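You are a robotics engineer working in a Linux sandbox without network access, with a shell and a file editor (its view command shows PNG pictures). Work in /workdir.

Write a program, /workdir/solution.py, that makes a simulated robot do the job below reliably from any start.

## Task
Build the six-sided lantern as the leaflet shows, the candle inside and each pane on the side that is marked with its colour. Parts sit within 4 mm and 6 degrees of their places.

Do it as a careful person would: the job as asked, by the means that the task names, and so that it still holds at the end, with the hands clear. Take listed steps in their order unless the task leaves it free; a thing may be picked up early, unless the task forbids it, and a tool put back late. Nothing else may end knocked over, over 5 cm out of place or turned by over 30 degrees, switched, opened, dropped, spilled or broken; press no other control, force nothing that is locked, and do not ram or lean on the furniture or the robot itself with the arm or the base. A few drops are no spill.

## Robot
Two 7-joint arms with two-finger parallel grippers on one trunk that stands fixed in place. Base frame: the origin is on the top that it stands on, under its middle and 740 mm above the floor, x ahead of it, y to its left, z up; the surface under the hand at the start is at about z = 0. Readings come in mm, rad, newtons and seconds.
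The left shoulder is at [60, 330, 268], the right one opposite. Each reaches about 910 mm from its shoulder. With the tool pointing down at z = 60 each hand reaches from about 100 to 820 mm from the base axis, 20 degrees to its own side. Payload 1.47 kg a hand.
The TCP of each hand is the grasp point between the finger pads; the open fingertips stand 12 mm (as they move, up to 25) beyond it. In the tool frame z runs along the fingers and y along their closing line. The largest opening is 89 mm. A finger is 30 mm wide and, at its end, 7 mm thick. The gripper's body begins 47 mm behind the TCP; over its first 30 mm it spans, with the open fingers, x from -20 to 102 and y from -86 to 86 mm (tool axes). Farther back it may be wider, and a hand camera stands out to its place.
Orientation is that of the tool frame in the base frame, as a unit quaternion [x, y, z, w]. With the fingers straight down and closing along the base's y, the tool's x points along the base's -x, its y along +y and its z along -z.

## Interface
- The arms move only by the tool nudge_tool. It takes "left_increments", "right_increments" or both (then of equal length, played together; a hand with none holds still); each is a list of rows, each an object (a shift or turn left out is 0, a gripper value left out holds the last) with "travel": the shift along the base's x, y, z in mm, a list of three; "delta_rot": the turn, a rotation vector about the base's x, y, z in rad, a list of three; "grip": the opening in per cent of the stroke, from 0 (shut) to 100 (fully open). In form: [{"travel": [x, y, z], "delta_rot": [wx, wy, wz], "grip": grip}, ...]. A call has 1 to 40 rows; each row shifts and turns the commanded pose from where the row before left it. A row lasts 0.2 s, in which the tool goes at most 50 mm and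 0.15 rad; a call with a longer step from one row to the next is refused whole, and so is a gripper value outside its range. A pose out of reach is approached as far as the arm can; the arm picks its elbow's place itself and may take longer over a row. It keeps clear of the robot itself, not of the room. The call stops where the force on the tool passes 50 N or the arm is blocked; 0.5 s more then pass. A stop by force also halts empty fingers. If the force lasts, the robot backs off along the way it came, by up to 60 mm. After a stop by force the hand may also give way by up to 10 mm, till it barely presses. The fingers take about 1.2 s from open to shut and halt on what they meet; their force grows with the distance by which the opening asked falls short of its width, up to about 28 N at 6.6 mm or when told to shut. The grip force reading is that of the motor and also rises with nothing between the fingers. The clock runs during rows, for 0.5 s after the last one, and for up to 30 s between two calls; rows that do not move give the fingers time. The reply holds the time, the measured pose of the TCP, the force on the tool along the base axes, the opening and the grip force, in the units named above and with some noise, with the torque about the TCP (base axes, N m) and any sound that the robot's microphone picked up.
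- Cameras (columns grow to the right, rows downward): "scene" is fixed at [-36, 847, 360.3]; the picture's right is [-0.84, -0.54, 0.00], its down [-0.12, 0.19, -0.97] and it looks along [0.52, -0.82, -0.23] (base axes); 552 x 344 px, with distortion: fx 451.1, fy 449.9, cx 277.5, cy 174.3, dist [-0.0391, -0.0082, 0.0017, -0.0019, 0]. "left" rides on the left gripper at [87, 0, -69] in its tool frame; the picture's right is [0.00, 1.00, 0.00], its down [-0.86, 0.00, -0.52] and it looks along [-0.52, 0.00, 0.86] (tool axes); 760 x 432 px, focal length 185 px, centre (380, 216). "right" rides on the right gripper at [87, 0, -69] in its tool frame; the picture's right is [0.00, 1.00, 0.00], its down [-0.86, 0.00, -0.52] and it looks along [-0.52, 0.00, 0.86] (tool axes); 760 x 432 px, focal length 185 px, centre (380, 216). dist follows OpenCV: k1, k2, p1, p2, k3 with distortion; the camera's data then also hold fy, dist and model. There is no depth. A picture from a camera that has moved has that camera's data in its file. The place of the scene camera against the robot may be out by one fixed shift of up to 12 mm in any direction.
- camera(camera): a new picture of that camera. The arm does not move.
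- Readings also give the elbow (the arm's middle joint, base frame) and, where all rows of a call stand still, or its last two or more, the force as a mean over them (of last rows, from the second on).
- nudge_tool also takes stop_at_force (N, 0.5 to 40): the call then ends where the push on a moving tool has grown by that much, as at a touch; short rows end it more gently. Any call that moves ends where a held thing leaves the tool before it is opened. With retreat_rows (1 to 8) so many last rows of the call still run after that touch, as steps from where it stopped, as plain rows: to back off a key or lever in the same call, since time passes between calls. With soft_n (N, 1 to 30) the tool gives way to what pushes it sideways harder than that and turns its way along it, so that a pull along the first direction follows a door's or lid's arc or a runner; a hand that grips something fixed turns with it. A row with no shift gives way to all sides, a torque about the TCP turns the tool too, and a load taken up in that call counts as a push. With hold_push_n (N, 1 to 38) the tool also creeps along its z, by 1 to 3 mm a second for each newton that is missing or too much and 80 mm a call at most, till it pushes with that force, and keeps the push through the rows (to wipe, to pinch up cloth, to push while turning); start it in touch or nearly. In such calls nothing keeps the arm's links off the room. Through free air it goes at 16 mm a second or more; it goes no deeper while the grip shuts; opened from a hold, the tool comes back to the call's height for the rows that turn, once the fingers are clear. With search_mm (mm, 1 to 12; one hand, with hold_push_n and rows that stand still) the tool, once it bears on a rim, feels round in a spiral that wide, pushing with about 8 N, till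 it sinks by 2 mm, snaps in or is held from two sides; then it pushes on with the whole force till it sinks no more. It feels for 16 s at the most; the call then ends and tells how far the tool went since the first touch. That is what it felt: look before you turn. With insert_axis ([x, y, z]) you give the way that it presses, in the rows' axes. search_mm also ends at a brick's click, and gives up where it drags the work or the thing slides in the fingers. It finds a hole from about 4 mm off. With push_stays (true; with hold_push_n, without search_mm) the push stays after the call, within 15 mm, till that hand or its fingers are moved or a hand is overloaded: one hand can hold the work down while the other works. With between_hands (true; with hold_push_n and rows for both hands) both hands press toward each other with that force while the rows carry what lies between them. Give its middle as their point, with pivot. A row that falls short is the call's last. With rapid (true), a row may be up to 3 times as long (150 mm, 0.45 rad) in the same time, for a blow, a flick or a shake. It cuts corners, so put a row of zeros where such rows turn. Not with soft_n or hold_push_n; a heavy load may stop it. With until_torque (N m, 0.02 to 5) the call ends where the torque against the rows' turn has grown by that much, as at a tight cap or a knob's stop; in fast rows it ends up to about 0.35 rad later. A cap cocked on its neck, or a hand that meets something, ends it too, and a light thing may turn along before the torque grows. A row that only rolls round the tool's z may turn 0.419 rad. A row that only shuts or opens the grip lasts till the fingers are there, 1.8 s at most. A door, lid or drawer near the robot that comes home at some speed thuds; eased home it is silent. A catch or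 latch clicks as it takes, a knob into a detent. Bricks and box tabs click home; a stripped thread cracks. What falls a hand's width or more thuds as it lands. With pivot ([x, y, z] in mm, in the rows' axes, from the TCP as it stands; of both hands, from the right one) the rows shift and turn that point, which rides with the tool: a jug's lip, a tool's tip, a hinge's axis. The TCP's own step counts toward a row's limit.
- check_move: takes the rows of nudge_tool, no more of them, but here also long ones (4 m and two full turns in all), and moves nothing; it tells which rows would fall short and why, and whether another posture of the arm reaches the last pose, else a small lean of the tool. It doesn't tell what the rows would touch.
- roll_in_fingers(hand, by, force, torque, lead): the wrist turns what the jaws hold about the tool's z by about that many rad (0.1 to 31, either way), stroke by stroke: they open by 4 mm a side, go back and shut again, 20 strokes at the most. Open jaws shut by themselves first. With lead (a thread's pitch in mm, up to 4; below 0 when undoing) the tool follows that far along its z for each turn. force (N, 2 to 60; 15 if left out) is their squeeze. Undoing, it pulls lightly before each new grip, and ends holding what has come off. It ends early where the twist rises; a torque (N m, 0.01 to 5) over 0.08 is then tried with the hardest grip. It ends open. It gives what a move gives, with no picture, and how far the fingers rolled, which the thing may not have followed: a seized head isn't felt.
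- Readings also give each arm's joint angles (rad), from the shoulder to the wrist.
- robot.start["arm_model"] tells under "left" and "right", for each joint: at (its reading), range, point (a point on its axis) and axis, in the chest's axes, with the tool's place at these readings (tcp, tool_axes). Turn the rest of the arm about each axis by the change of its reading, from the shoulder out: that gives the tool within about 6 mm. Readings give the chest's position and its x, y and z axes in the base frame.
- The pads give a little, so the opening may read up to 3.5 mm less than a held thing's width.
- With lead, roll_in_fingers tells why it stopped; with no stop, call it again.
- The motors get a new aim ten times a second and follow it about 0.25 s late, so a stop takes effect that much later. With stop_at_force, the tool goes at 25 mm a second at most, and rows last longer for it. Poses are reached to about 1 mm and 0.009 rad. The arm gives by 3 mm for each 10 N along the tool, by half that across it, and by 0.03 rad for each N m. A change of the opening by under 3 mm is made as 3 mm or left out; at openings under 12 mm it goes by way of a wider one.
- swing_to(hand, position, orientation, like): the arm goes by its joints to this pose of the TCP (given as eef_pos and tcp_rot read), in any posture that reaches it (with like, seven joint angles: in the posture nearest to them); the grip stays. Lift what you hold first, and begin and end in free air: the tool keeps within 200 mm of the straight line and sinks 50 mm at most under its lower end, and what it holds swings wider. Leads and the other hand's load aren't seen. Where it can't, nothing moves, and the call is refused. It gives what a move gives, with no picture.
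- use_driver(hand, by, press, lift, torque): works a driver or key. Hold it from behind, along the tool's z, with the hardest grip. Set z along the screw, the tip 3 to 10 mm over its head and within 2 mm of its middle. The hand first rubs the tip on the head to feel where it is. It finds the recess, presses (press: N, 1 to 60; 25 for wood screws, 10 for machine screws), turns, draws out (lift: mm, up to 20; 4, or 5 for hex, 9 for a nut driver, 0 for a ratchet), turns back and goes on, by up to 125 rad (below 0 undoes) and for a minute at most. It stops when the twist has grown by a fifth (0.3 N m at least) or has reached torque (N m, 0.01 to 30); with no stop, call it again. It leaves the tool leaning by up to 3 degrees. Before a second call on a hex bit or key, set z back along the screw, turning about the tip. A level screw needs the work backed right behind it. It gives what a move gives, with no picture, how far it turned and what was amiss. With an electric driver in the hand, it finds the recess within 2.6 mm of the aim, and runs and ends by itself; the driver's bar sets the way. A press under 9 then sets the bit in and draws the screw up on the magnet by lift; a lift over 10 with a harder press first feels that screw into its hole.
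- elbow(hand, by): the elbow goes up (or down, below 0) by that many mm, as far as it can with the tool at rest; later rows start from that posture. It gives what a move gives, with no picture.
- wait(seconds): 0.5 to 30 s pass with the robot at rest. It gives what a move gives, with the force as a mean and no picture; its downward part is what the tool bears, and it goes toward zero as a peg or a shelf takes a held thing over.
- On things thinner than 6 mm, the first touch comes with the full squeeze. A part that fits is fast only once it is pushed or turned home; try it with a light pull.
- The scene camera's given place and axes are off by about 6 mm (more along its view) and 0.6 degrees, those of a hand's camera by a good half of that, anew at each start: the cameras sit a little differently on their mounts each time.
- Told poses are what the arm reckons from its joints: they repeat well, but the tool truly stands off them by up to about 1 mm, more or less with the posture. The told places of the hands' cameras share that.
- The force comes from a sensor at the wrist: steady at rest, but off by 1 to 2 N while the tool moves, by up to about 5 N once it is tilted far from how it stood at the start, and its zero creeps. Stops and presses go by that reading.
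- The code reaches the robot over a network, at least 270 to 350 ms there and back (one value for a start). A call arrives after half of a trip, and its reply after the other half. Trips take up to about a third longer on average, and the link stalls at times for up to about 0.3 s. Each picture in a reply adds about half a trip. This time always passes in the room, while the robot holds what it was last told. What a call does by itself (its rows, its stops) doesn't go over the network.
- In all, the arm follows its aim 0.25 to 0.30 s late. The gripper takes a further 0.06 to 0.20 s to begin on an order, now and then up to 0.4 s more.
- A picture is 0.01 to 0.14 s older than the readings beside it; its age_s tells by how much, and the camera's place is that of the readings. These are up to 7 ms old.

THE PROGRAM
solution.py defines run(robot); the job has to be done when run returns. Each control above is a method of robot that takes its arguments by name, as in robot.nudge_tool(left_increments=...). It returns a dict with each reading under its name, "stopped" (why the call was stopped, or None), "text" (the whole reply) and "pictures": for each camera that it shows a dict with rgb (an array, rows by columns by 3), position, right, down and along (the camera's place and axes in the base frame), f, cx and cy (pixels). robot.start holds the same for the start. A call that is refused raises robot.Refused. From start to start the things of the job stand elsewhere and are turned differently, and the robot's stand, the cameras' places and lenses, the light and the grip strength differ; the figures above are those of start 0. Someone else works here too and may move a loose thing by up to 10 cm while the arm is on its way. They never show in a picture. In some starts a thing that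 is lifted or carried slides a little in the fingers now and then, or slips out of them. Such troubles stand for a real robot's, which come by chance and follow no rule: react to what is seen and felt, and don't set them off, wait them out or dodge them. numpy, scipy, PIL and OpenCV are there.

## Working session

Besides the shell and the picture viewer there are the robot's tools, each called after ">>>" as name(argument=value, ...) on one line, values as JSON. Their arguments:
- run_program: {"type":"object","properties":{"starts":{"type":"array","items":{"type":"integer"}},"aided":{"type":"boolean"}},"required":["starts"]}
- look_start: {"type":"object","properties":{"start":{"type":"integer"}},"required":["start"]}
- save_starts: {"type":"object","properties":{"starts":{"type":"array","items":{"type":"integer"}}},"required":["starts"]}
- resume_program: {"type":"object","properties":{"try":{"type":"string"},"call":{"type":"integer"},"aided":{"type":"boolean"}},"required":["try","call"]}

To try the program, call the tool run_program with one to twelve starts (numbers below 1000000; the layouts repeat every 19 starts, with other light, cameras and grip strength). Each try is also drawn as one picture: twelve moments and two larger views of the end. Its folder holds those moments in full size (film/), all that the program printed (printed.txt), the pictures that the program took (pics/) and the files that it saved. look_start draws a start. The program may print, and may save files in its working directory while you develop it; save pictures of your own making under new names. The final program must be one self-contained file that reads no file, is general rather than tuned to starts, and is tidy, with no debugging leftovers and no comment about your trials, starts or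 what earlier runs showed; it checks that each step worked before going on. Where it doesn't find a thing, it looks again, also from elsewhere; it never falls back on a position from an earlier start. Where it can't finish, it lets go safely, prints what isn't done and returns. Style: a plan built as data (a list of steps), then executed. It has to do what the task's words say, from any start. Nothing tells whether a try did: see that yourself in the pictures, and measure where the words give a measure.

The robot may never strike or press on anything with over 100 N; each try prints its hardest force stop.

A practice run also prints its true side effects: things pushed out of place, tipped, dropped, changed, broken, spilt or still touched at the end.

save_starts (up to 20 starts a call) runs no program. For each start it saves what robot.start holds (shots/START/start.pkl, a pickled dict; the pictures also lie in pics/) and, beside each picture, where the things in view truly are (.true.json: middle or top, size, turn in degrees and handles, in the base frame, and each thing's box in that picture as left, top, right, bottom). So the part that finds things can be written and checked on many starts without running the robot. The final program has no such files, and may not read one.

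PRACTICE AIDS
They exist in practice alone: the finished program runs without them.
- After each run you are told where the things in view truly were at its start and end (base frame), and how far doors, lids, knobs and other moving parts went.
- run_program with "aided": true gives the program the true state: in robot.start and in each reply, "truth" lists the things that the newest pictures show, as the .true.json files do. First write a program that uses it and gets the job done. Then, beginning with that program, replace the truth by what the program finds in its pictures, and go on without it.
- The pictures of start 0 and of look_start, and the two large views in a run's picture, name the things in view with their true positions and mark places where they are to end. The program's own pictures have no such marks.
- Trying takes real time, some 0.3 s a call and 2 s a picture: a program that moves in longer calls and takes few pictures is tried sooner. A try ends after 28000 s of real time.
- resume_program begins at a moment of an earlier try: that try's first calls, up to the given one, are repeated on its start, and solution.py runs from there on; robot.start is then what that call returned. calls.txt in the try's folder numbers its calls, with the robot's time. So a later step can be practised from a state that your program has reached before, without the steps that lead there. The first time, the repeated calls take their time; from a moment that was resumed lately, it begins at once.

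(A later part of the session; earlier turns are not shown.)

```bash
cd /workdir && cat src/c_vision.py src/d_search.py
```

```text
# ---------------------------------------------------------------- seeing

CAMERA_IN_TOOL = frame(Rotation.from_euler("y", -31.1, degrees=True).as_matrix() @ place(yaw=90)[:3, :3], [87, 0, -69])
Fit = namedtuple("Fit", "at share count spread")


class View:
    """A picture of a hand camera. The mount is that camera's offset from its told place."""

    def __init__(self, picture, mount, opening):
        self.rgb = np.asarray(picture["rgb"], np.uint8)
        self.focal = picture["f"]
        self.centre = np.array([picture["cx"], picture["cy"]]) - 0.5
        axes = Rotation.from_matrix(np.column_stack([picture[k] for k in ("right", "down", "along")])).as_matrix()
        self.told = frame(axes, picture["position"])
        self.tool = self.told @ inverse(CAMERA_IN_TOOL)
        self.mount = mount
        self.gripper = Shape().add(gripper_shape(opening), self.tool)

    @property
    def camera(self):
        return self.told @ self.mount

    @cached_property
    def tones(self):
        return Tones(self)

    def pixels(self, points):
        seen = apply(inverse(self.camera), points)
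        return self.focal * seen[..., :2] / np.maximum(seen[..., 2:], 1.0) + self.centre

    def sample(self, pixels, image=None):
        columns, rows = np.moveaxis(np.float32(pixels), -1, 0)
        return np.float32(cv2.remap(self.rgb if image is None else image, columns, rows, cv2.INTER_LINEAR))

    def inside(self, pixels, border=4):
        return ((pixels > border) & (pixels < np.array(self.rgb.shape[1::-1]) - 1 - border)).all(-1)

    def hidden(self, points, shape, margin):
        """Which points lie behind the shape's solids, grown by the margin."""
        eye = self.camera[:3, 3]
        out = np.zeros(len(points), bool)
        for _, faces in shape.solids:
            start = points @ faces[:, :3].T + faces[:, 3] - margin
            end = faces[:, :3] @ eye + faces[:, 3] - margin
            crossing = start / np.where(start == end, 1e-9, start - end)
            enter = np.where((start > 0) & (end <= 0), crossing, 0).max(1)
            leave = np.where((start <= 0) & (end > 0), crossing, 1).min(1)
            out |= (enter < leave) & ~((start > 0) & (end > 0)).any(1)
        return out

    def shows(self, points, own, others):
        free = self.inside(self.pixels(points)) & ~self.hidden(points, self.gripper, 1.0)
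        return free & ~self.hidden(points, own, -0.4) & ~self.hidden(points, others, 1.5)


class Probe:
    """The contrast across each visible edge point of a shape in one view, and how those points move with it."""
    STEP = 0.25

    def __init__(self, view, shape, at, others, reach):
        points, directions = shape.outline(apply(inverse(at), view.camera[:3, 3]))
        shown = view.shows(apply(at, points), Shape().add(shape, at), others)
        points, directions = points[shown], directions[shown]
        to_camera = inverse(view.camera) @ at
        seen, along = apply(to_camera, points), directions @ to_camera[:3, :3].T
        plane = np.cross(seen, along)
        plane /= np.linalg.norm(plane[:, :2], axis=1, keepdims=True) + 1e-9
        slope = plane * view.focal / seen[:, 2:]
        own = slope @ to_camera[:3, :3]
        self.by_place = np.hstack([own, np.radians(np.cross(points, own))])
        self.by_mount = -np.hstack([slope, np.radians(np.cross(seen, slope))])
        self.offsets = np.arange(-reach - 1.5, reach + 1.6, self.STEP)
        self.contrast = np.zeros((len(points), len(self.offsets)))
        if len(points):
            rays = view.pixels(apply(at, points))[:, None] + self.offsets[:, None] * plane[:, None, :2]
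            change = gaussian_filter1d(view.sample(rays), 0.5 / self.STEP, axis=1, order=1) / self.STEP
            self.contrast = np.linalg.norm(change, axis=2)

    def support(self, steps):
        """How well the edges would lie on contrast after each of these small steps of the shape."""
        peaks = self.contrast - gaussian_filter1d(self.contrast, 2.0 / self.STEP, axis=1, mode="nearest")
        peaks = np.maximum(peaks, 0)
        peaks = gaussian_filter1d(peaks / (peaks + 4), 0.6 / self.STEP, axis=1)
        index = np.rint((steps @ self.by_place.T - self.offsets[0]) / self.STEP).astype(int)
        return peaks[np.arange(len(peaks)), np.clip(index, 0, len(self.offsets) - 1)].sum(1)

    def nearest(self, reach):
        """The offset in pixels of the picture's edge from each point, and whether there is such an edge."""
        before, here, after = self.contrast[:, :-2], self.contrast[:, 1:-1], self.contrast[:, 2:]
        offsets = self.offsets[1:-1]
        merit = np.sqrt(here) * np.exp(-0.5 * (offsets / reach) ** 2) * ((here > before) & (here >= after) & (here > 5))
        pick = np.arange(len(merit)), merit.argmax(1)
        bend = np.minimum(before[pick] - 2 * here[pick] + after[pick], -1e-6)
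        offset = offsets[pick[1]] + self.STEP * np.clip((before[pick] - after[pick]) / (2 * bend), -1, 1)
        return offset, merit[pick] > 0


ON_TABLE = np.array([20, 20, 0, 0, 0, 20.0])


def snap(views, shape, starts, others, span, toll=0.0, start_toll=0.0):
    """The place with the best edge support on grids round the starts, that far along and about each own axis."""
    shares = np.stack(np.meshgrid(*(np.linspace(-1, 1, 13) if s else [0.0] for s in span)), -1).reshape(-1, 6)
    support = np.array([sum(Probe(view, shape, at, others, 16).support(shares * span) for view in views)
                        - start_toll * k for k, at in enumerate(starts)]) - toll * np.sqrt(abs(shares)).sum(1)
    start, step = np.unravel_index(support.argmax(), support.shape)
    return starts[start] @ twist(shares[step] * span)


def fit(views, shape, at, others, freedom=ON_TABLE, mount_freedom=np.zeros(6), reaches=(2.5, 1.5, 1.0, 1.0)):
    """Moves the shape, and the camera's mount if that is given freedom, till its edges lie on those in the views."""
    freedom = np.r_[freedom, mount_freedom]
    free = freedom > 0
    prior, total = np.diag(1 / freedom[free] ** 2), np.zeros(free.sum())
    for reach in reaches:
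        probes = [Probe(view, shape, at, others, 2 * reach) for view in views]
        offset, found = np.hstack([probe.nearest(reach) for probe in probes])
        slopes = np.vstack([np.hstack([probe.by_place, probe.by_mount]) for probe in probes])[:, free]
        step = np.zeros(12)
        for _ in range(6):
            miss = offset - slopes @ step[free]
            weight = found / (1 + (miss / (0.4 * reach)) ** 2)
            information = (slopes.T * weight) @ slopes + prior
            step[free] = np.linalg.solve(information, (slopes.T * weight) @ offset - prior @ total)
        total += step[free]
        at = at @ twist(step[:6])
        for view in views:
            view.mount = view.mount @ twist(step[6:])
    spread = np.zeros(12)
    spread[free] = np.sqrt(np.diag(np.linalg.inv(information)))
    return Fit(at, (found * (abs(miss) < 0.8)).sum() / max(1, len(miss)), len(miss), spread[:6])


def fit_mount(sightings, shape):
    """Finds a camera's mount from its views of a shape on the table, each with the place where it seemed to be."""
    views = [view for view, _ in sightings]
    effects = np.vstack([np.hstack([np.eye(3, 2), -view.camera[:3, :3]]) for view in views])
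    x, y, *shift = np.linalg.lstsq(effects, np.hstack([at[:3, 3] for _, at in sightings]), rcond=None)[0]
    for view in views:
        view.mount = view.mount @ place(*shift)
    at = place(x, y, 0, yaw_of(sightings[-1][1]))
    return fit(views, shape, at, Shape(), ON_TABLE, np.array([3, 3, 3, 0.6, 0.6, 0.6]), (4, 2.5, 1.5, 1, 1))



# Ranges of log(red / green), log(green / blue) and log(green), each taken against the table's, and perhaps of
# log(green) against its surroundings.
TONES = {
    "table": [(-0.08, 0.07), (-0.1, 0.12), (-9, 0.16)],
    "cream": [(-0.15, 0.08), (-0.08, 0.25), (0.16, 9)],
    "pale": [(-0.15, 0.12), (-0.08, 0.33), (-9, 9), (0.12, 9)],
    "wood": [(0.08, 0.38), (0.02, 0.33), (-9, -0.2)],
    "warm": [(0.09, 0.36), (0.3, 0.72), (-9, 9)],
    "brass": [(0.08, 0.6), (0.55, 9), (-9, 9)],
    "green": [(-9, -0.06), (0.1, 9), (-9, 9)],
    "blue": [(-9, 0.1), (-9, -0.14), (-9, 9)],
    "orange": [(0.34, 9), (0.05, 9), (-9, 9)],
    "peach": [(0.12, 0.5), (0.2, 0.8), (-0.03, 9)],
}
COLOURS = ("blue", "green", "orange")
MARK_TONES = ("blue", "green", "peach")
BLENDS = {"glass": COLOURS, "mark": MARK_TONES}
WORK_AREA = np.array([(40.0, -520.0), (640.0, 660.0)])


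class Tones:
    """The colours in a view, freed of the camera's cast."""

    def __init__(self, view):
        self.view, self.maps = view, {}
        table = block(range(100, 520, 20), range(-300, 460, 20), [0])
        table = table[view.shows(table, Shape(), Shape())]
        white = np.median(view.sample(view.pixels(table)[None])[0], 0) if len(table) else view.rgb.mean((0, 1))
        smooth = cv2.GaussianBlur(np.float32(view.rgb), (0, 0), 0.6)
        red, green, blue = np.moveaxis(np.log((smooth + 4) / (white + 4)), 2, 0)
        around = np.log((cv2.medianBlur(view.rgb[..., 1].copy(), 91) + 4.0) / (white[1] + 4))
        self.ratios = np.float16(np.dstack([red - green, green - blue, green, green - around]))
        rows, columns = np.mgrid[2:view.rgb.shape[0]:4, 2:view.rgb.shape[1]:4]
        rays = np.dstack([(np.dstack([columns, rows]) - view.centre) / view.focal, np.ones(rows.shape)])
        covered = view.hidden(apply(view.camera, 400 * rays.reshape(-1, 3)), view.gripper, 2.0)
        self.clear = cv2.resize(np.uint8(~covered).reshape(rows.shape), view.rgb.shape[1::-1])

    def likeness(self, colour):
        """From 0 to 1 for each pixel."""
        if colour in BLENDS:
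            return np.max([self.likeness(one) for one in BLENDS[colour]], 0)
        low, high = np.float32(TONES[colour]).T
        ratios = self.ratios[..., :len(low)]
        return np.clip(np.minimum(ratios - low, high - ratios).min(2) / 0.08 + 0.5, 0, 1)

    def votes(self, colour, points):
        """1 where a point shows that colour, -1 where it shows another, 0 where it is out of sight."""
        if colour not in self.maps:
            self.maps[colour] = np.int16(100 * (2 * self.likeness(colour) - 1) * self.clear)
        return self.view.sample(self.view.pixels(points), self.maps[colour]) / 100


def likely_places(views, shape, area, yaws, count=6, cell=4.0, rim=32):
    """The places in the area where the views best show the shape's colours."""
    x, y = np.meshgrid(*(np.arange(low - rim * cell, high + rim * cell, cell) for low, high in area.T), indexing="ij")
    spots = [(colour, point, weight) for colour, points, weight in shape.patches for point in points]
    maps = {(colour, z): sum(view.tones.votes(colour, np.dstack([x, y, np.full(x.shape, z)])) for view in views)
            for colour, z in {(colour, point[2]) for colour, point, _ in spots}}
    rows, columns = np.array(x.shape) - 2 * rim
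    score = np.zeros((len(yaws), rows, columns), np.float32)
    for layer, yaw in zip(score, yaws):
        cells = rim + np.rint(apply(place(yaw=yaw), [point for _, point, _ in spots]) / cell).astype(int)
        for (colour, point, weight), (i, j, _) in zip(spots, cells):
            layer += weight * maps[colour, point[2]][i:i + rows, j:j + columns]
    found = []
    for _ in range(count):
        k, i, j = np.unravel_index(score.argmax(), score.shape)
        found.append(place(x[i + rim, j + rim], y[i + rim, j + rim], 0, yaws[k]))
        score[abs(yaws - yaws[k]) <= 15, max(0, i - 4):i + 5, max(0, j - 4):j + 5] = -np.inf
    return found


def colour_match(views, shape, at, others):
    """The share of the shape's patches in sight that show their colour."""
    total = seen = 0.0
    for view in views:
        for colour, points, weight in shape.patches:
            points = apply(at, points)
            points = points[view.shows(points, Shape(), others)]
            if len(points):
                total += weight * view.tones.votes(colour, points[None]).sum()
                seen += weight * len(points)
    return 0.5 + 0.5 * total / seen if seen else 0.0


def best_views(views, shape, at, others, count=4):
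    """The views that show most of the shape, and show it largest."""
    def extent(view):
        points = apply(at, shape.outline(apply(inverse(at), view.camera[:3, 3]))[0][::3])
        points = points[view.shows(points, Shape().add(shape, at), others)]
        return (1 / np.linalg.norm(points - view.camera[:3, 3], axis=1)).sum()
    return sorted(views, key=extent, reverse=True)[:count]


def colour_votes(views, colours, points, others):
    """For each colour, the share of the points in sight that show it."""
    votes = [[view.tones.votes(colour, points[None])[0][view.shows(points, Shape(), others)] for view in views]
             for colour in colours]
    return np.array([(np.hstack(some) + 1).sum() / max(2, 2 * len(np.hstack(some))) for some in votes])


def two_of_each(votes):
    """Gives six things two of each colour by their votes; None if another way to do so is nearly as good."""
    orders = sorted(set(permutations([0, 0, 1, 1, 2, 2])), key=lambda order: -votes[range(6), order].sum())
    if votes[range(6), orders[0]].sum() - votes[range(6), orders[1]].sum() < 0.3:
        return None
    return [COLOURS[k] for k in orders[0]]


# ---------------------------------------------------------------- a part that may lie anyhow

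def unexplained(view, part, known):
    """Votes for each pixel: for the part's colour in patches of its size, but not where a known part accounts for it."""
    likeness = cv2.morphologyEx(view.tones.likeness(part.tone), cv2.MORPH_CLOSE, np.ones((7, 7)))
    breadth = int(2 * np.ptp(part.kind.shape.corners[:, 0]))
    votes = 2 * likeness - 0.7 - 1.3 * cv2.blur(likeness, (breadth, breadth)) ** 2
    for other in known:
        cover = np.zeros(votes.shape, np.uint8)
        for corners, _ in other.kind.standing.solids:
            cv2.fillConvexPoly(cover, cv2.convexHull(np.int32(view.pixels(apply(other.at, corners)).round())), 1)
        cover = cv2.dilate(cover, np.ones((3, 3))) > 0
        votes[cover] = np.maximum(votes[cover], 0) * (other.tone != part.tone)
    return votes * view.tones.clear


def blobs(views, maps, near, cell=8.0):
    """Yields the spots over the table that get most votes, by turns near a place and anywhere; more with more views."""
    steps = [np.arange(low, high, cell) for low, high in WORK_AREA.T] + [np.arange(cell / 2, 120, cell)]
    grid = np.stack(np.meshgrid(*steps, indexing="ij"), -1)
    rows = grid.reshape(len(grid), -1, 3)
    total = sum(view.sample(view.pixels(rows), votes) for view, votes in zip(views, maps)).reshape(grid.shape[:3])
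    total = gaussian_filter(np.maximum(total, 0) ** 2, 1.5)
    close_by = np.linalg.norm(grid[..., :2] - near[:2, 3], axis=3) < 170
    for k in range(len(views) + 3):
        spot = grid[np.unravel_index((total * (close_by | k % 2)).argmax(), total.shape)]
        total[np.linalg.norm((grid - spot) * [1, 1, 0.7], axis=3) < 40] = -1
        yield spot


def fill_blob(views, maps, shape, spot, aloft):
    """The place near a spot, up to that far over the table, in which the shape covers most votes, and those votes."""
    random = np.random.default_rng(0)
    points = random.uniform(shape.corners.min(0), shape.corners.max(0), (1000, 3))
    points = points[shape.clearance(points) < 0][:80]
    middle = points.mean(0)
    turns, spots = Rotation.from_quat(random.normal(size=(3000, 4))), random.normal(spot, 10, (3000, 3))
    for size in np.geomspace(1, 0.05, 12):
        cloud = (points - middle) @ turns.inv().as_matrix()
        spots[:, 2] = np.clip(spots[:, 2], -cloud[..., 2].min(1), aloft - cloud[..., 2].min(1))
        merit = np.zeros(len(spots))
        for view, votes in zip(views, maps):
            pixels = view.pixels(spots[:, None] + cloud)
            spread = pixels - pixels.mean(1, keepdims=True)
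            merit += view.sample(pixels, votes).mean(1) * np.sqrt(abs(np.linalg.det(spread.transpose(0, 2, 1) @ spread)))
        best = np.argsort(-merit)[:12].repeat(40)
        at = frame(turns[best[0]].as_matrix(), spots[best[0]]) @ place(*-middle)
        turns = turns[best] * Rotation.from_rotvec(random.normal(0, 0.3 * size, (len(best), 3)))
        spots = random.normal(spots[best], 10 * size)
    return at, merit.max()


def end_for_end(at, length):
    return at @ twist([0, 0, length, 180, 0, 0])


def right_way_round(views, shape, at):
    """Shifts a round part along its axis, or turns it end for end, till its outline is what stands out in the views."""
    radius, length = shape.corners.max(0)[[0, 2]]
    along, across = np.arange(-25.0, length + 26), np.array([-radius - 4, *radius * np.linspace(-0.76, 0.76, 7), radius + 4])
    stands_out = 0
    for view in views:
        side = unit(np.cross(at[:3, 2], at[:3, 3] - view.camera[:3, 3]))
        points = at[:3, 3] + along[:, None, None] * at[:3, 2] + across[:, None] * side
        tones = np.log(view.sample(view.pixels(points)) + 8)
        change = tones[:, 1:-1, None] - tones[:, None, [0, -1]]
        change = np.linalg.norm(change - 0.7 * change.mean(3, keepdims=True), axis=3).min(2)
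        stands_out = stands_out + np.tanh(change / 0.2) - 0.5
    strip = block(across[1:-1], [0], along).reshape(-1, len(along), 3).swapaxes(0, 1)
    choices = [turned @ place(z=shift) for turned in (np.eye(4), end_for_end(np.eye(4), length)) for shift in range(-22, 23)]
    return at @ max(choices, key=lambda choice: stands_out[shape.clearance(apply(inverse(choice), strip)) < 0].sum())


def notch_contrast(view, at):
    """How much a post's top differs from its middle at the two notches that its grooves leave, and opposite them."""
    tones = np.log(view.sample(view.pixels(apply(at, [POST_MIDDLE] + NOTCHES))) + 8)
    return np.linalg.norm(tones[1:] - tones[0].mean(0), axis=2).mean(1) @ [1, 1, -1, -1]


def fit_loose(views, kind, at, others, reaches=(4, 2.5, 1.5, 1, 1)):
    """Fits a part that is free to lie any way, from about this place."""
    freedom = np.array([3, 3, 3, 3, 3, 3 * (not kind.rolls)])
    at = snap(views, kind.rough, [at], others, [0, 0, 6, 0, 0, 30 * (kind.name == "roof")], toll=2)
    found = fit(views, kind.rough, at, others, freedom, reaches=reaches)
    if kind.rolls and lean_of(found.at) > 45:
        turned = fit(views, kind.rough, right_way_round(views, kind.rough, found.at), others, freedom)
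        return turned if turned.share > found.share - 0.15 else found
    if found.at[2, 2] < -0.5 and kind.name != "roof":
        return fit(views, kind.rough, end_for_end(found.at, kind.rough.corners[:, 2].max()), others, freedom)
    return found


def worth_of(found, views, part, others):
    """How well a fit agrees with the views in its edges and its colour, from 0 to 1.5."""
    colour = colour_votes(views, [part.tone], apply(found.at, part.kind.rough.filling), others)[0]
    return found.share * found.count / (found.count + 25) + 0.5 * colour


def best_nearby(found, views, part, others, trials=24):
    """Fits a loose part again from places scattered round the best one so far, since one fit may stick at wrong edges."""
    random, middle = np.random.default_rng(0), place(*part.kind.rough.filling.mean(0))
    for _ in range(trials):
        at = found.at @ middle @ twist(random.normal(0, [5, 5, 5, 7, 7, 7])) @ inverse(middle)
        found = max(found, fit_loose(views, part.kind, at, others), key=lambda one: worth_of(one, views, part, others))
    return found


def levelled(views, shape, at, others):
    """Makes a part's edges level that are nearly so, if it then rests on the table or a deck and the views allow it."""
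    def refit(at):
        return fit(views, shape, at, others, np.array([3, 3, 3, 0, 0, 0]), reaches=(1.5, 1, 1))

    found, middle = refit(at), place(*apply(at, shape.filling.mean(0)))
    for axis in (2, 0, 1):
        edge = found.at[:3, axis]
        tip = np.degrees(np.arcsin(edge[2].clip(-1, 1))) * unit(np.cross([0, 0, 1], edge))
        if abs(edge[2]) < 0.15:
            level = refit(middle @ twist([0, 0, 0, *tip]) @ inverse(middle) @ found.at)
            miss = min(np.array([0, DECK + 1]) - apply(level.at, shape.corners)[:, 2].min(), key=abs)
            if abs(miss) < 5 and level.share > found.share - 0.04:
                found = level._replace(at=raised(level.at, miss))
    return found.at


def turned_by_grooves(views, at, others):
    """Turns a post that is more or less upright about its axis, till its grooves are where the views show them."""
    above = [view for view in views if view.shows(apply(at, POST_MIDDLE), Shape(), others).all()
             and unit(apply(inverse(at), view.camera[:3, 3]) - [0, 0, POST_LENGTH])[2] > 0.5]
    turns = [at @ place(yaw=yaw) for yaw in range(0, 360, 4)]
    at = max(turns, key=lambda at: sum(notch_contrast(view, at) for view in above))
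    return fit(views, POST, at, others, np.array([1, 1, 1, 1, 1, 5])).at


# ---------------------------------------------------------------- a part in the fingers

def fit_in_hand(view, part, held, others):
    """The part's place in the tool frame if it has slid straight down or twisted, or None if it is not seen there."""
    shape, up = Shape().add(part.kind.shape, held), (view.tool @ held)[:3, 2]
    if part.colour:
        slides = np.arange(-34, 6, 0.5)
        strip = apply(view.tool @ held, block(np.arange(-24.5, 25), [0], [PANE_HEIGHT]))
        strip = strip[np.argsort(np.linalg.norm(strip - view.camera[:3, 3], axis=1))]
        line = np.vstack([strip, strip + strip[-1] - strip[0]]) + slides[:, None, None] * up
        likeness = view.tones.likeness(part.colour)
        votes = np.max([view.sample(view.pixels(line + y * view.tool[:3, 1]), likeness) for y in (-1, 0, 1)], 0)
        merit = votes[:, :len(strip)].mean(1) - votes[:, len(strip):].mean(1)
        if merit.max() < 0.3:
            return None
        at = frame(view.tool[:3, :3], view.tool[:3, 3] + slides[merit.argmax()] * up)
        found = fit([view], shape, at, others, np.array([0, 1, 0, 0.3, 0, 0]), reaches=(1.5, 1, 1))
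    else:
        twists = part.kind.name == "roof" or wrap(15 * round(heading_of(inverse(held)) / 15)) in GROOVE_IN_SIGHT
        starts = [frame(view.tool[:3, :3], view.tool[:3, 3] + slide * up) for slide in range(0, -33, -4)]
        at = snap([view], shape, starts, others, [0, 1.5, 2, 0, 0, 0], start_toll=0.4)
        at = snap([view], shape, [at], others, [0, 0, 1.5, 0, 3 * (part.kind.name != "candle"), 9 * twists], toll=3)
        found = fit([view], shape, at, others, np.array([0.5, 1, 3, 0.3, 0.3, 3 * twists]), reaches=(1.5, 1, 1))
    return inverse(view.tool) @ found.at @ held if found.share > 0.45 else None


def fit_from_two_sides(views, part, held):
    """The part's place in the tool frame of the first view, after any slide or swivel between the pads, or None."""
    tool, fingers, down = views[0].tool, views[0].gripper, -held[:3, 2]
    shape, starts = Shape().add(part.kind.rough, held), [tool]
    for swivels in np.array_split(np.arange(-45, 46, 3), 5):
        trials = [tool @ twist([*slide * down, 0, swivel, 0]) for slide in range(-6, 37, 6) for swivel in swivels]
        starts.append(snap(views, shape, trials, fingers, [8, 0, 4, 0, 0, 0]))
    fits = [fit_loose(views, part.kind, at @ held, fingers, reaches=(2.5, 1.5, 1, 1)) for at in starts]
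    found = max(fits, key=lambda found: found.share)
    return inverse(tool) @ found.at if found.share > 0.55 else None
```

```bash
cd /workdir && cat mk.sh spy.py inject.py ed.py dev.py; cat t31.py; cat t45.py; cat t42.py
```

```text
#!/bin/bash
cd /workdir; cat src/[a-y]_*.py > solution.py; for f in "$@"; do cat $f >> solution.py; done; python3 -c "import ast;ast.parse(open('solution.py').read())"; wc -l solution.py


# ======== development wrapper
import pickle,builtins,time,inspect,traceback
def log(*a):
    with open('log.txt','a') as f: builtins.print(*a,file=f)
def print(*a): log('PRINT',SPY.n,*a); builtins.print(f'[{SPY.n}]',*(str(x)[:170] for x in a))
def ps(at): return 'None' if at is None else '%.1f %.1f %.1f y%.1f l%.1f'%(*at[:3,3],yaw_of(at),lean_of(at))
def callers(): return '<'.join(f.function for f in inspect.stack(0)[2:9] if f.function not in('call','w','look','<genexpr>','<listcomp>','run','run0','carry_out','ap','advance','make_move','send','<module>'))
class Spy:
    def __init__(s,robot): s.r=robot; s.start=robot.start; s.Refused=robot.Refused; s.n=0; s.last=robot.start; s.truth=None; s.B=None
    def __getattr__(s,name):
        def call(**kw):
            try: r=getattr(s.r,name)(**kw)
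            except s.Refused as e: log('   REFUSED',name,callers(),str(e)[:300],{k:np.round(v,2) for k,v in kw.items() if k in('position','like')}); raise
            s.n+=1
            if name=='camera':
                hn=kw['camera']; h=s.B.hands[hn=='right']; T=s.B.table; s.truth=r.get('truth')
                state=dict(things=[t.at for t in T.things],parts=[(p.kind.name,p.colour,p.thing and (T.things+[T.ground]).index(p.thing),p.local,p.fitted) for p in T.parts],marks=T.marks,part=h.part and T.parts.index(h.part),as_taken=h.known,held=h.held)
                pickle.dump(dict(p=dict(r['pictures'][hn]),hand=hn,read={k:v for k,v in s.last.items() if k not in('pictures','text','truth')},truth=r.get('truth'),tag=callers(),mount=h.mount,state=state),open(f'p{s.n:03d}.pkl','wb'))
            elif name=='check_move':
                if 'fall short' in r['text']: print('CHECK',r['text'][:200])
            else:
                s.last=r
                if r['stopped'] and 'as was asked' not in r['stopped']: print('stopped',callers(),r['stopped'][:70],r['left_eef_pos' if 'left hand' in r['stopped'] else 'right_eef_pos'])
                if 'out of reach' in r['text']: print('REACH',callers(),[l for l in r['text'].split('\n') if 'out of reach' in l][0][50:])
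                if 'sound' in r['text'] or 'heard' in r['text']: print('SOUND',[l for l in r['text'].split('\n') if 'sound' in l or 'heard' in l])
                if 'leant' in r['text']: print('LEANT',callers())
            return r
        return call
def spy(owner,name,text):
    f=getattr(owner,name) if owner else globals()[name]
    def w(*a,**k):
        r=f(*a,**k); t=text(r,*a,**k)
        if t: log(f'[{SPY.n} {SPY.last["time_s"]:.0f}s]',t)
        return r
    setattr(owner,name,w) if owner else globals().__setitem__(name,w)
LASTFIT=[None]
spy(None,'fit',lambda r,*a,**k:LASTFIT.__setitem__(0,r))
spy(Table,'track',lambda r,T,v,th,load:(r or print('LOST',th.name,'%.2f'%LASTFIT[0].share,LASTFIT[0].count,callers())) and f'  track {th.name} {ps(th.at)} s{LASTFIT[0].share:.2f} n{LASTFIT[0].count}')
spy(Table,'search',lambda r,T,v,th,**k:f'search {th.name} {k} {r and ps(r.at)} {r and round(r.share,2)}')
spy(Table,'locate',lambda r,T,v,p,g:f'  locate {p.kind.name} {untwist(inverse(g[0])@r.at).round(1)} s{r.share:.2f} n{r.count} sd {r.spread.round(1)}')
spy(Builder,'calibrate',lambda r,B,h:f'calib {h.name} {untwist(h.mount).round(2)} s{LASTFIT[0].share:.2f}')
ap0=Builder.approach
def ap(B,o):
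    try: r=ap0(B,o)
    except NoWay: print('NO WAY',o.__name__); raise
    if r.grip and r.part.thing is B.table.ground: print('WAY',r.grip.purpose,r.hand.name,'cost %.0f lean %.0f'%(r.grip.cost,lean_of(r.part.at@r.grip.tool)))
    return r
Builder.approach=ap
spy(Builder,'approach',lambda r,B,o:(f'{name_of(r.part.colour,r.part.kind.name).upper()} {r.hand.name} turn {heading_of(r.grip.tool):.0f} lean {lean_of(r.grip.tool):.0f} r {r.hand.polar(r.path[0])[0]:.0f} wrist {r.hand.wrist(r.path[0]):.0f} {r.hand.wrist(r.path[-1]):.0f} cost {r.grip.cost}' if r.grip else print('SHOVE',r.hand.name,r.path[1][:3,3].round(),r.path[-2][:3,3].round())))
spy(Hand,'swing',lambda r,h,*a:'travel' in callers() and print('REPOSTURE',h.name,callers()))
MID=dict(post=62,pane=54,candle=34,roof=51); KEY=dict(post='post',pane='pane',candle='votive',roof='roof')
def versus(part,at):
    c=apply(at,[0,0,MID[part.kind.name]]); T=[t for t in SPY.truth or [] if t['name'].endswith(KEY[part.kind.name])]
    if not T: return f'{c.round()} lean {lean_of(at):.0f} yaw {yaw_of(at):.0f}'
    t=min(T,key=lambda t:np.linalg.norm(c-t['centre']))
    return f"{c.round()} err {(c-t['centre']).round(1)} lean {lean_of(at):.1f}/{t['tilt']} yaw {yaw_of(at):.0f}/{t['yaw']:.0f}"
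spy(None,'fit_from_two_sides',lambda r,V,p,h:print('TWO SIDES',p.kind.name,'s%.2f'%LASTFIT[0].share,None if r is None else f'{untwist(inverse(h)@r).round(1)} {versus(p,V[0].tool@r)}'))
spy(Table,'track_stray',lambda r,T,v,p:f'  stray {r} s{LASTFIT[0].share:.2f} n{LASTFIT[0].count} {versus(p,p.at)}')
spy(Hand,'close_on',lambda r,h,g,o,gr:f'  close {r} opening {h.read("opening")} miss {untwist(inverse(g)@h.at).round(1)} force {h.read("ft_force")}')
spy(None,'fit_in_hand',lambda r,v,p,h,o:'  in hand '+('None' if r is None else f'{untwist(inverse(h)@r).round(1)} s{LASTFIT[0].share:.2f}'))
spy(Hand,'push_home',lambda r,h,g,d:((r is None or r>np.clip(d/3,4,7)) and print(f'JAM {h.part.kind.name} {r and round(r,1)}')) or f'  short {r and round(r,1)} miss {untwist(inverse(g)@h.at).round(1)}')
spy(Table,'sits',lambda r,T,v,p:None if r else 'NOT SITTING' if 'look_for' in callers() else print('NOT SITTING',p.kind.name))
spy(Hand,'look',lambda r,h:None)
def strays():
    out=[]
    for t in SPY.truth or []:
        if t['name'].split()[-1] in('post','pane','votive','roof') and (t['tilt']>4): out.append((t['name'],t['centre'],t['yaw'],t['tilt']))
    return out
spy(Builder,'look_for',lambda r,B,p,*a:print('FOUND',p.thing and (p.thing.name,versus(p,p.at)),'' if p.thing else strays()))
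run0=globals().get("run0",run)
def run(robot):
    global SPY
    np.set_printoptions(precision=2,suppress=True,linewidth=200)
    SPY=Spy(robot); init=Builder.__init__
    def w(B,r): init(B,r); SPY.B=B
    Builder.__init__=w
    try: run0(SPY)
    finally: Builder.__init__=init
    builtins.print('time',SPY.last['time_s'],'cpu %.0f'%time.process_time())

# ======== development faults
put0=Builder.put; DONE=set(); PICK={}
def put(B,hand,seat):
    n=sum(p.fitted for p in B.table.parts)
    if not PICK:
        rng=np.random.default_rng(int(abs(B.table.plinth.at[0,3])*1000))
        PICK.update(rng=rng,drops={int(rng.integers(1,7)),int(rng.integers(7,10)),int(rng.integers(10,13)),int(rng.choice([0,13,rng.integers(1,7)]))})
    if n not in DONE and seat.thing is B.table.plinth:
        DONE.add(n); rng=PICK['rng']
        if n in PICK['drops']:
            end=at_height(seat.thing.at@seat.local@inverse(hand.held),280)
            path=hand.arc(hand.at,end); u=rng.uniform(-0.2,1.1); k=max(0,int(min(u,1)*len(path))-2)
            rows=rows_along(hand.at,path); still=[{"travel":[0,0,0]}]
            hand.send(rows[:k]+[dict(r,grip=min(100,(hand.grasp.width+14)/0.89)) for r in (rows[k:k+4] if u>0 else still*3)])
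            hand.grip(hand.grasp.opening)
            raise Trouble('INJECTED DROP u %.2f'%u)
    return put0(B,hand,seat)
Builder.put=put
def sub(path, old, new, count=1):
    s=open(path).read(); assert s.count(old)>=1, (path, old[:60]); open(path,'w').write(s.replace(old,new,count))
def cut(path, a, b, new):
    s=open(path).read(); i=s.index(a); j=s.index(b,i) if b else len(s); open(path,'w').write(s[:i]+new+s[j:])
A,B,C,D,E,F,G=('src/%s.py'%n for n in 'a_head b_shapes c_vision d_search e_hands f_world g_job'.split())
import pickle,glob,sys,os,json
for f in sorted(glob.glob('/workdir/src/[a-y]_*.py')): exec(compile(open(f).read(),f,'exec'))
np.set_printoptions(precision=2,suppress=True,linewidth=200)
def pose_str(at): return '%.2f %.2f %.2f yaw %.2f lean %.2f'%(*at[:3,3],yaw_of(at),lean_of(at))
def draw(view,items,others=None,k=2,grip=False):
    m=cv2.resize(view.rgb[...,::-1].astype(np.uint8),None,fx=k,fy=k,interpolation=cv2.INTER_CUBIC)
    for shape,at in items:
        p,_=shape.outline(apply(inverse(at),view.camera[:3,3])); p=apply(at,p)
        ok=view.shows(p,Shape().add(shape,at),others or Shape())
        for q in view.pixels(p[ok]): cv2.circle(m,tuple(np.rint(((q+.5)*k-.5)*4).astype(int).tolist()),2,(255,255,0),-1,cv2.LINE_AA,2)
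    if grip:
        for c,_ in view.gripper.solids[2:]:
            cv2.polylines(m,[cv2.convexHull(np.rint(view.pixels(c)*k).astype(np.int32))],True,(0,0,255))
    return m
def crop(view,m,pts,k,size=(500,400)):
    q=view.pixels(np.atleast_2d(pts)).mean(0)*k
    return cv2.getRectSubPix(m,size,(float(round(q[0]))+.5,float(round(q[1]))+.5))
def tile(ims,n,name='/workdir/v.png'):
    ims=list(ims)
    while len(ims)%n: ims.append(ims[0]*0)
    cv2.imwrite(name,np.vstack([np.hstack(ims[i:i+n]) for i in range(0,len(ims),n)]))
def LV(run,n,mount=None):
    r=pickle.load(open(glob.glob(f'/workdir/runs/{run:03d}_*/p{n:03d}.pkl')[0],'rb'))
    v=View(r['p'],r.get('mount',np.eye(4)) if mount is None else twist(mount),r['read'][r['hand']+'_opening']); v.rec=r; return v
def ortho(v,at,hw,hh,s):
    j,i=np.meshgrid(np.arange(-hw,hw,s),np.arange(hh,-hh,-s))
    q=v.pixels(apply(at,np.stack([j,i,0*j],-1))).astype(np.float32)
    return cv2.remap(v.rgb[...,::-1].astype(np.uint8),q[...,0],q[...,1],cv2.INTER_CUBIC)
def LP(path,mount=None):
    r=pickle.load(open(path,'rb'))
    v=View(r['p'],r.get('mount',np.eye(4)) if mount is None else twist(mount),r['read'][r['hand']+'_opening']); v.rec=r; v.path=path; return v
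def LS(run,s,n): return LP(f'/workdir/runs/{run:03d}_start{s}/p{n:03d}.pkl')
def tags(run,s):
    return sorted((int(os.path.basename(f)[1:-4]),pickle.load(open(f,'rb'))['tag']) for f in glob.glob(f'/workdir/runs/{run:03d}_start{s}/p*.pkl'))
def truth_of(d):
    T=[]
    for f in sorted(glob.glob(d+'/p*.pkl'))[:12]: T+=pickle.load(open(f,'rb'))['truth']
    def g(n):
        c=[place(*t['centre'][:2],0,t['yaw']) for t in T if t['name']==n]
        if c: return c[0]
        key=n.split()[0]
        c={tuple(t['centre']):t for t in T if t['name'].endswith(key)}
        return place(*np.mean([k[:2] for k in c],0),0,list(c.values())[0]['yaw'])
    return {k:g(n) for k,n in dict(plinth='lantern plinth',posts='post holder',panes='pane holder',candle='flameless votive',roof='lantern roof').items()}
def dirs():
    D={}
    for d in sorted(glob.glob('/workdir/runs/01[45]_start*')): D[int(d.split('start')[-1])]=d
    return [D[k] for k in sorted(D)]
def surveys(d): return [LP(f) for f in sorted(glob.glob(d+'/p*.pkl'))[:4]]
def twelve(d):
    F=sorted(glob.glob(d+'/p*.pkl')); M={}
    for f in F[12:]:
        r=pickle.load(open(f,'rb')); M[r['hand']]=r['mount']
        if len(M)==2: break
    V=[LP(f) for f in F[:12]]
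    for v in V: v.mount=M.get(v.rec['hand'],v.mount)
    return V
PLINTH=plinth_shape()
def table_of(v):
    T=Table(); s=v.rec['state']; T.marks=s['marks']
    for t,at in zip(T.things,s['things']): t.at=at
    for p,(k,c,th,local,fitted) in zip(T.parts,s['parts']):
        p.colour=c; p.fitted=fitted; p.move_to(None if th is None else (T.things+[T.ground])[th],local)
    return T
def true_in_hand(v,key):
    c=[t for t in v.rec['truth'] if t['name'].endswith(key)]
    return min(c,key=lambda t:np.linalg.norm(v.tool[:3,3]-t['centre']-[0,0,40]))
exec(open('dev.py').read())
import time,re
class R: start=pickle.load(open('shots/0/start.pkl','rb'))
rd=dict(R.start); H=Hand(R,'left',rd),Hand(R,'right',rd)
C=[(f,i,at) for f,i,at,err in pickle.load(open('strays.pkl','rb')) if err<8]
for run,s,n in ((24,7,408),(24,4,479),(24,0,512),(25,1,118),(25,10,92),(25,10,205),(25,2,0),(25,3,0),(25,9,0),(25,6,385)):
    for f in sorted(glob.glob(f'runs/{run:03d}_start{s}/p*.pkl'))[::1 if n else -1]:
        if int(f[-7:-4])>=n:
            T=table_of(LP(f))
            if T.ground.parts: p=T.ground.parts[0]; C.append((f,T.parts.index(p),p.at)); break
ims=[]; cnt={}
for f,i,at in C:
    v=LP(f); T=table_of(v); part=T.parts[i]
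    pts=part.kind.rough.filling; oth=T.shape(without=part)
    lifted=[raised(at,by) for by in np.arange(0,6,.5)]
    sunk=[-min(oth.clearance(apply(a,pts)).min(),apply(a,pts)[:,2].min(),0) for a in lifted]
    part.move_to(T.ground,lifted[np.argmin(sunk+0.1*np.arange(len(sunk)))])
    st=[s for s in PLAN if s.kind==part.kind.name and s.colour==part.colour][0]
    seats=[Seat(T.plinth,a,st.depth) for a in st.seats][:1]
    t0=time.time(); w=next(ways(T,part,seats,H),None)
    how='none'
    if w: how='direct' if w.seat else w.grip.purpose
    else:
        w=next(shoves(T,part,H),None); how='shove' if w else 'none'
    cnt[how]=cnt.get(how,0)+1
    if how in('direct','pass'): continue
    print(f[5:],part.kind.name,part.middle[:3,3].round(),'lean %.0f'%lean_of(at),how,w and w.hand.name,w and w.grip and (w.grip.cost,round(lean_of(part.at@w.grip.tool))),'%.1fs'%(time.time()-t0))
    m=np.full((250,250,3),255,np.uint8); c=part.middle[:3,3]
    P=lambda p:np.int32(np.c_[125-(p[:,1]-c[1])*0.8,125-(p[:,0]-c[0])*0.8])
    for q in P(np.vstack([kit_points(T,part),robot_points(H)])): cv2.circle(m,tuple(q.tolist()),1,(90,90,90))
    for q in P(apply(part.at,part.kind.rough.filling)): cv2.circle(m,tuple(q.tolist()),1,(0,160,0))
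    if how=='shove':
        for a,col in ((w.path[1],(0,0,255)),(w.path[-2],(255,0,0))): cv2.polylines(m,[P(apply(a,oblong(-16,16,9.5,0)))],True,col)
    if how=='move':
        for c0,_ in whole_hand(round(w.grip.opening)).solids: cv2.polylines(m,[cv2.convexHull(P(apply(part.at@w.grip.tool,c0)))],True,(255,0,255))
    cv2.putText(m,f[5:-4]+' '+how,(2,14),0,0.45,(0,0,255),1); ims.append(m)
print(cnt); tile(ims,6)
# plans for the stray in the state saved with a picture:  RUN:START:N ...
exec(open('dev.py').read())
import time
ims=[]
for a in sys.argv[1:]:
    run,s,n=map(int,a.split(':'))
    class R: start=pickle.load(open(f'shots/{s%19}/start.pkl','rb'))
    rd=dict(R.start); H=Hand(R,'left',rd),Hand(R,'right',rd)
    for m,t in tags(run,s):
        if m>=n:
            v=LS(run,s,m); T=table_of(v)
            if T.ground.parts: break
    part=T.ground.parts[0]
    seats=T.free_seats([x for x in PLAN if x.kind==part.kind.name and x.colour==part.colour][0])
    for name,gen in (('way',ways(T,part,seats,H)),('shove',shoves(T,part,H))):
        t0=time.time(); w=next(gen,None)
        print(a,m,part.kind.name,part.middle[:3,3].round(),'lean %.0f'%lean_of(part.at),name,w and (w.hand.name,w.joints,w.grip and (w.grip.purpose,w.grip.cost),'lean %.0f'%lean_of(w.path[0])),'%.1fs'%(time.time()-t0))
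        m_=np.full((300,300,3),255,np.uint8); c=part.middle[:3,3]
        P=lambda p:np.int32(np.c_[150-(p[:,1]-c[1])*0.8,150-(p[:,0]-c[0])*0.8])
        for q in P(np.vstack([kit_points(T,part),robot_points(H)])): cv2.circle(m_,tuple(q.tolist()),1,(90,90,90))
        for q in P(apply(part.at,part.kind.rough.filling)): cv2.circle(m_,tuple(q.tolist()),1,(0,160,0))
        if w:
            for tool,op,col in ([(part.at@w.grip.tool,w.grip.opening,(255,0,255))] if w.grip else [(w.path[1],0,(0,0,255)),(w.path[-2],0,(255,0,0))]):
                for c0,_ in whole_hand(round(op)).solids: cv2.polylines(m_,[cv2.convexHull(P(apply(tool,c0)))],True,col)
        cv2.putText(m_,a+' '+name,(2,14),0,0.45,(0,0,255),1); ims.append(m_)
tile(ims,4)
exec(open('dev.py').read())
class R: start=pickle.load(open('shots/6/start.pkl','rb'))
rd=dict(R.start); H=Hand(R,'left',rd),Hand(R,'right',rd)
T=Table()
for t,at in zip(T.things,[place(409,-72,0,174),place(568,306,0,-14),place(325,215,0,98.4),place(298,-270,0,66.7),place(117,240)]): t.at=at
part=T.spare('candle')[0]
seats=T.free_seats(PLAN[0])
G=grips_by_cost(T,part,seats,H)
print(len(G))
for cost,h,g,seat,end in G[:10]+G[-3:]: print(round(cost),h.name,heading_of(g.tool).round(),lean_of(g.tool).round(),h.polar(part.at@g.tool),h.polar(end),[h.posture([at_height(part.at@g.tool,280),part.at@g.tool],r) is not None for r in EXTRA_ROOMS])
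print(H[0].shoulder)
```

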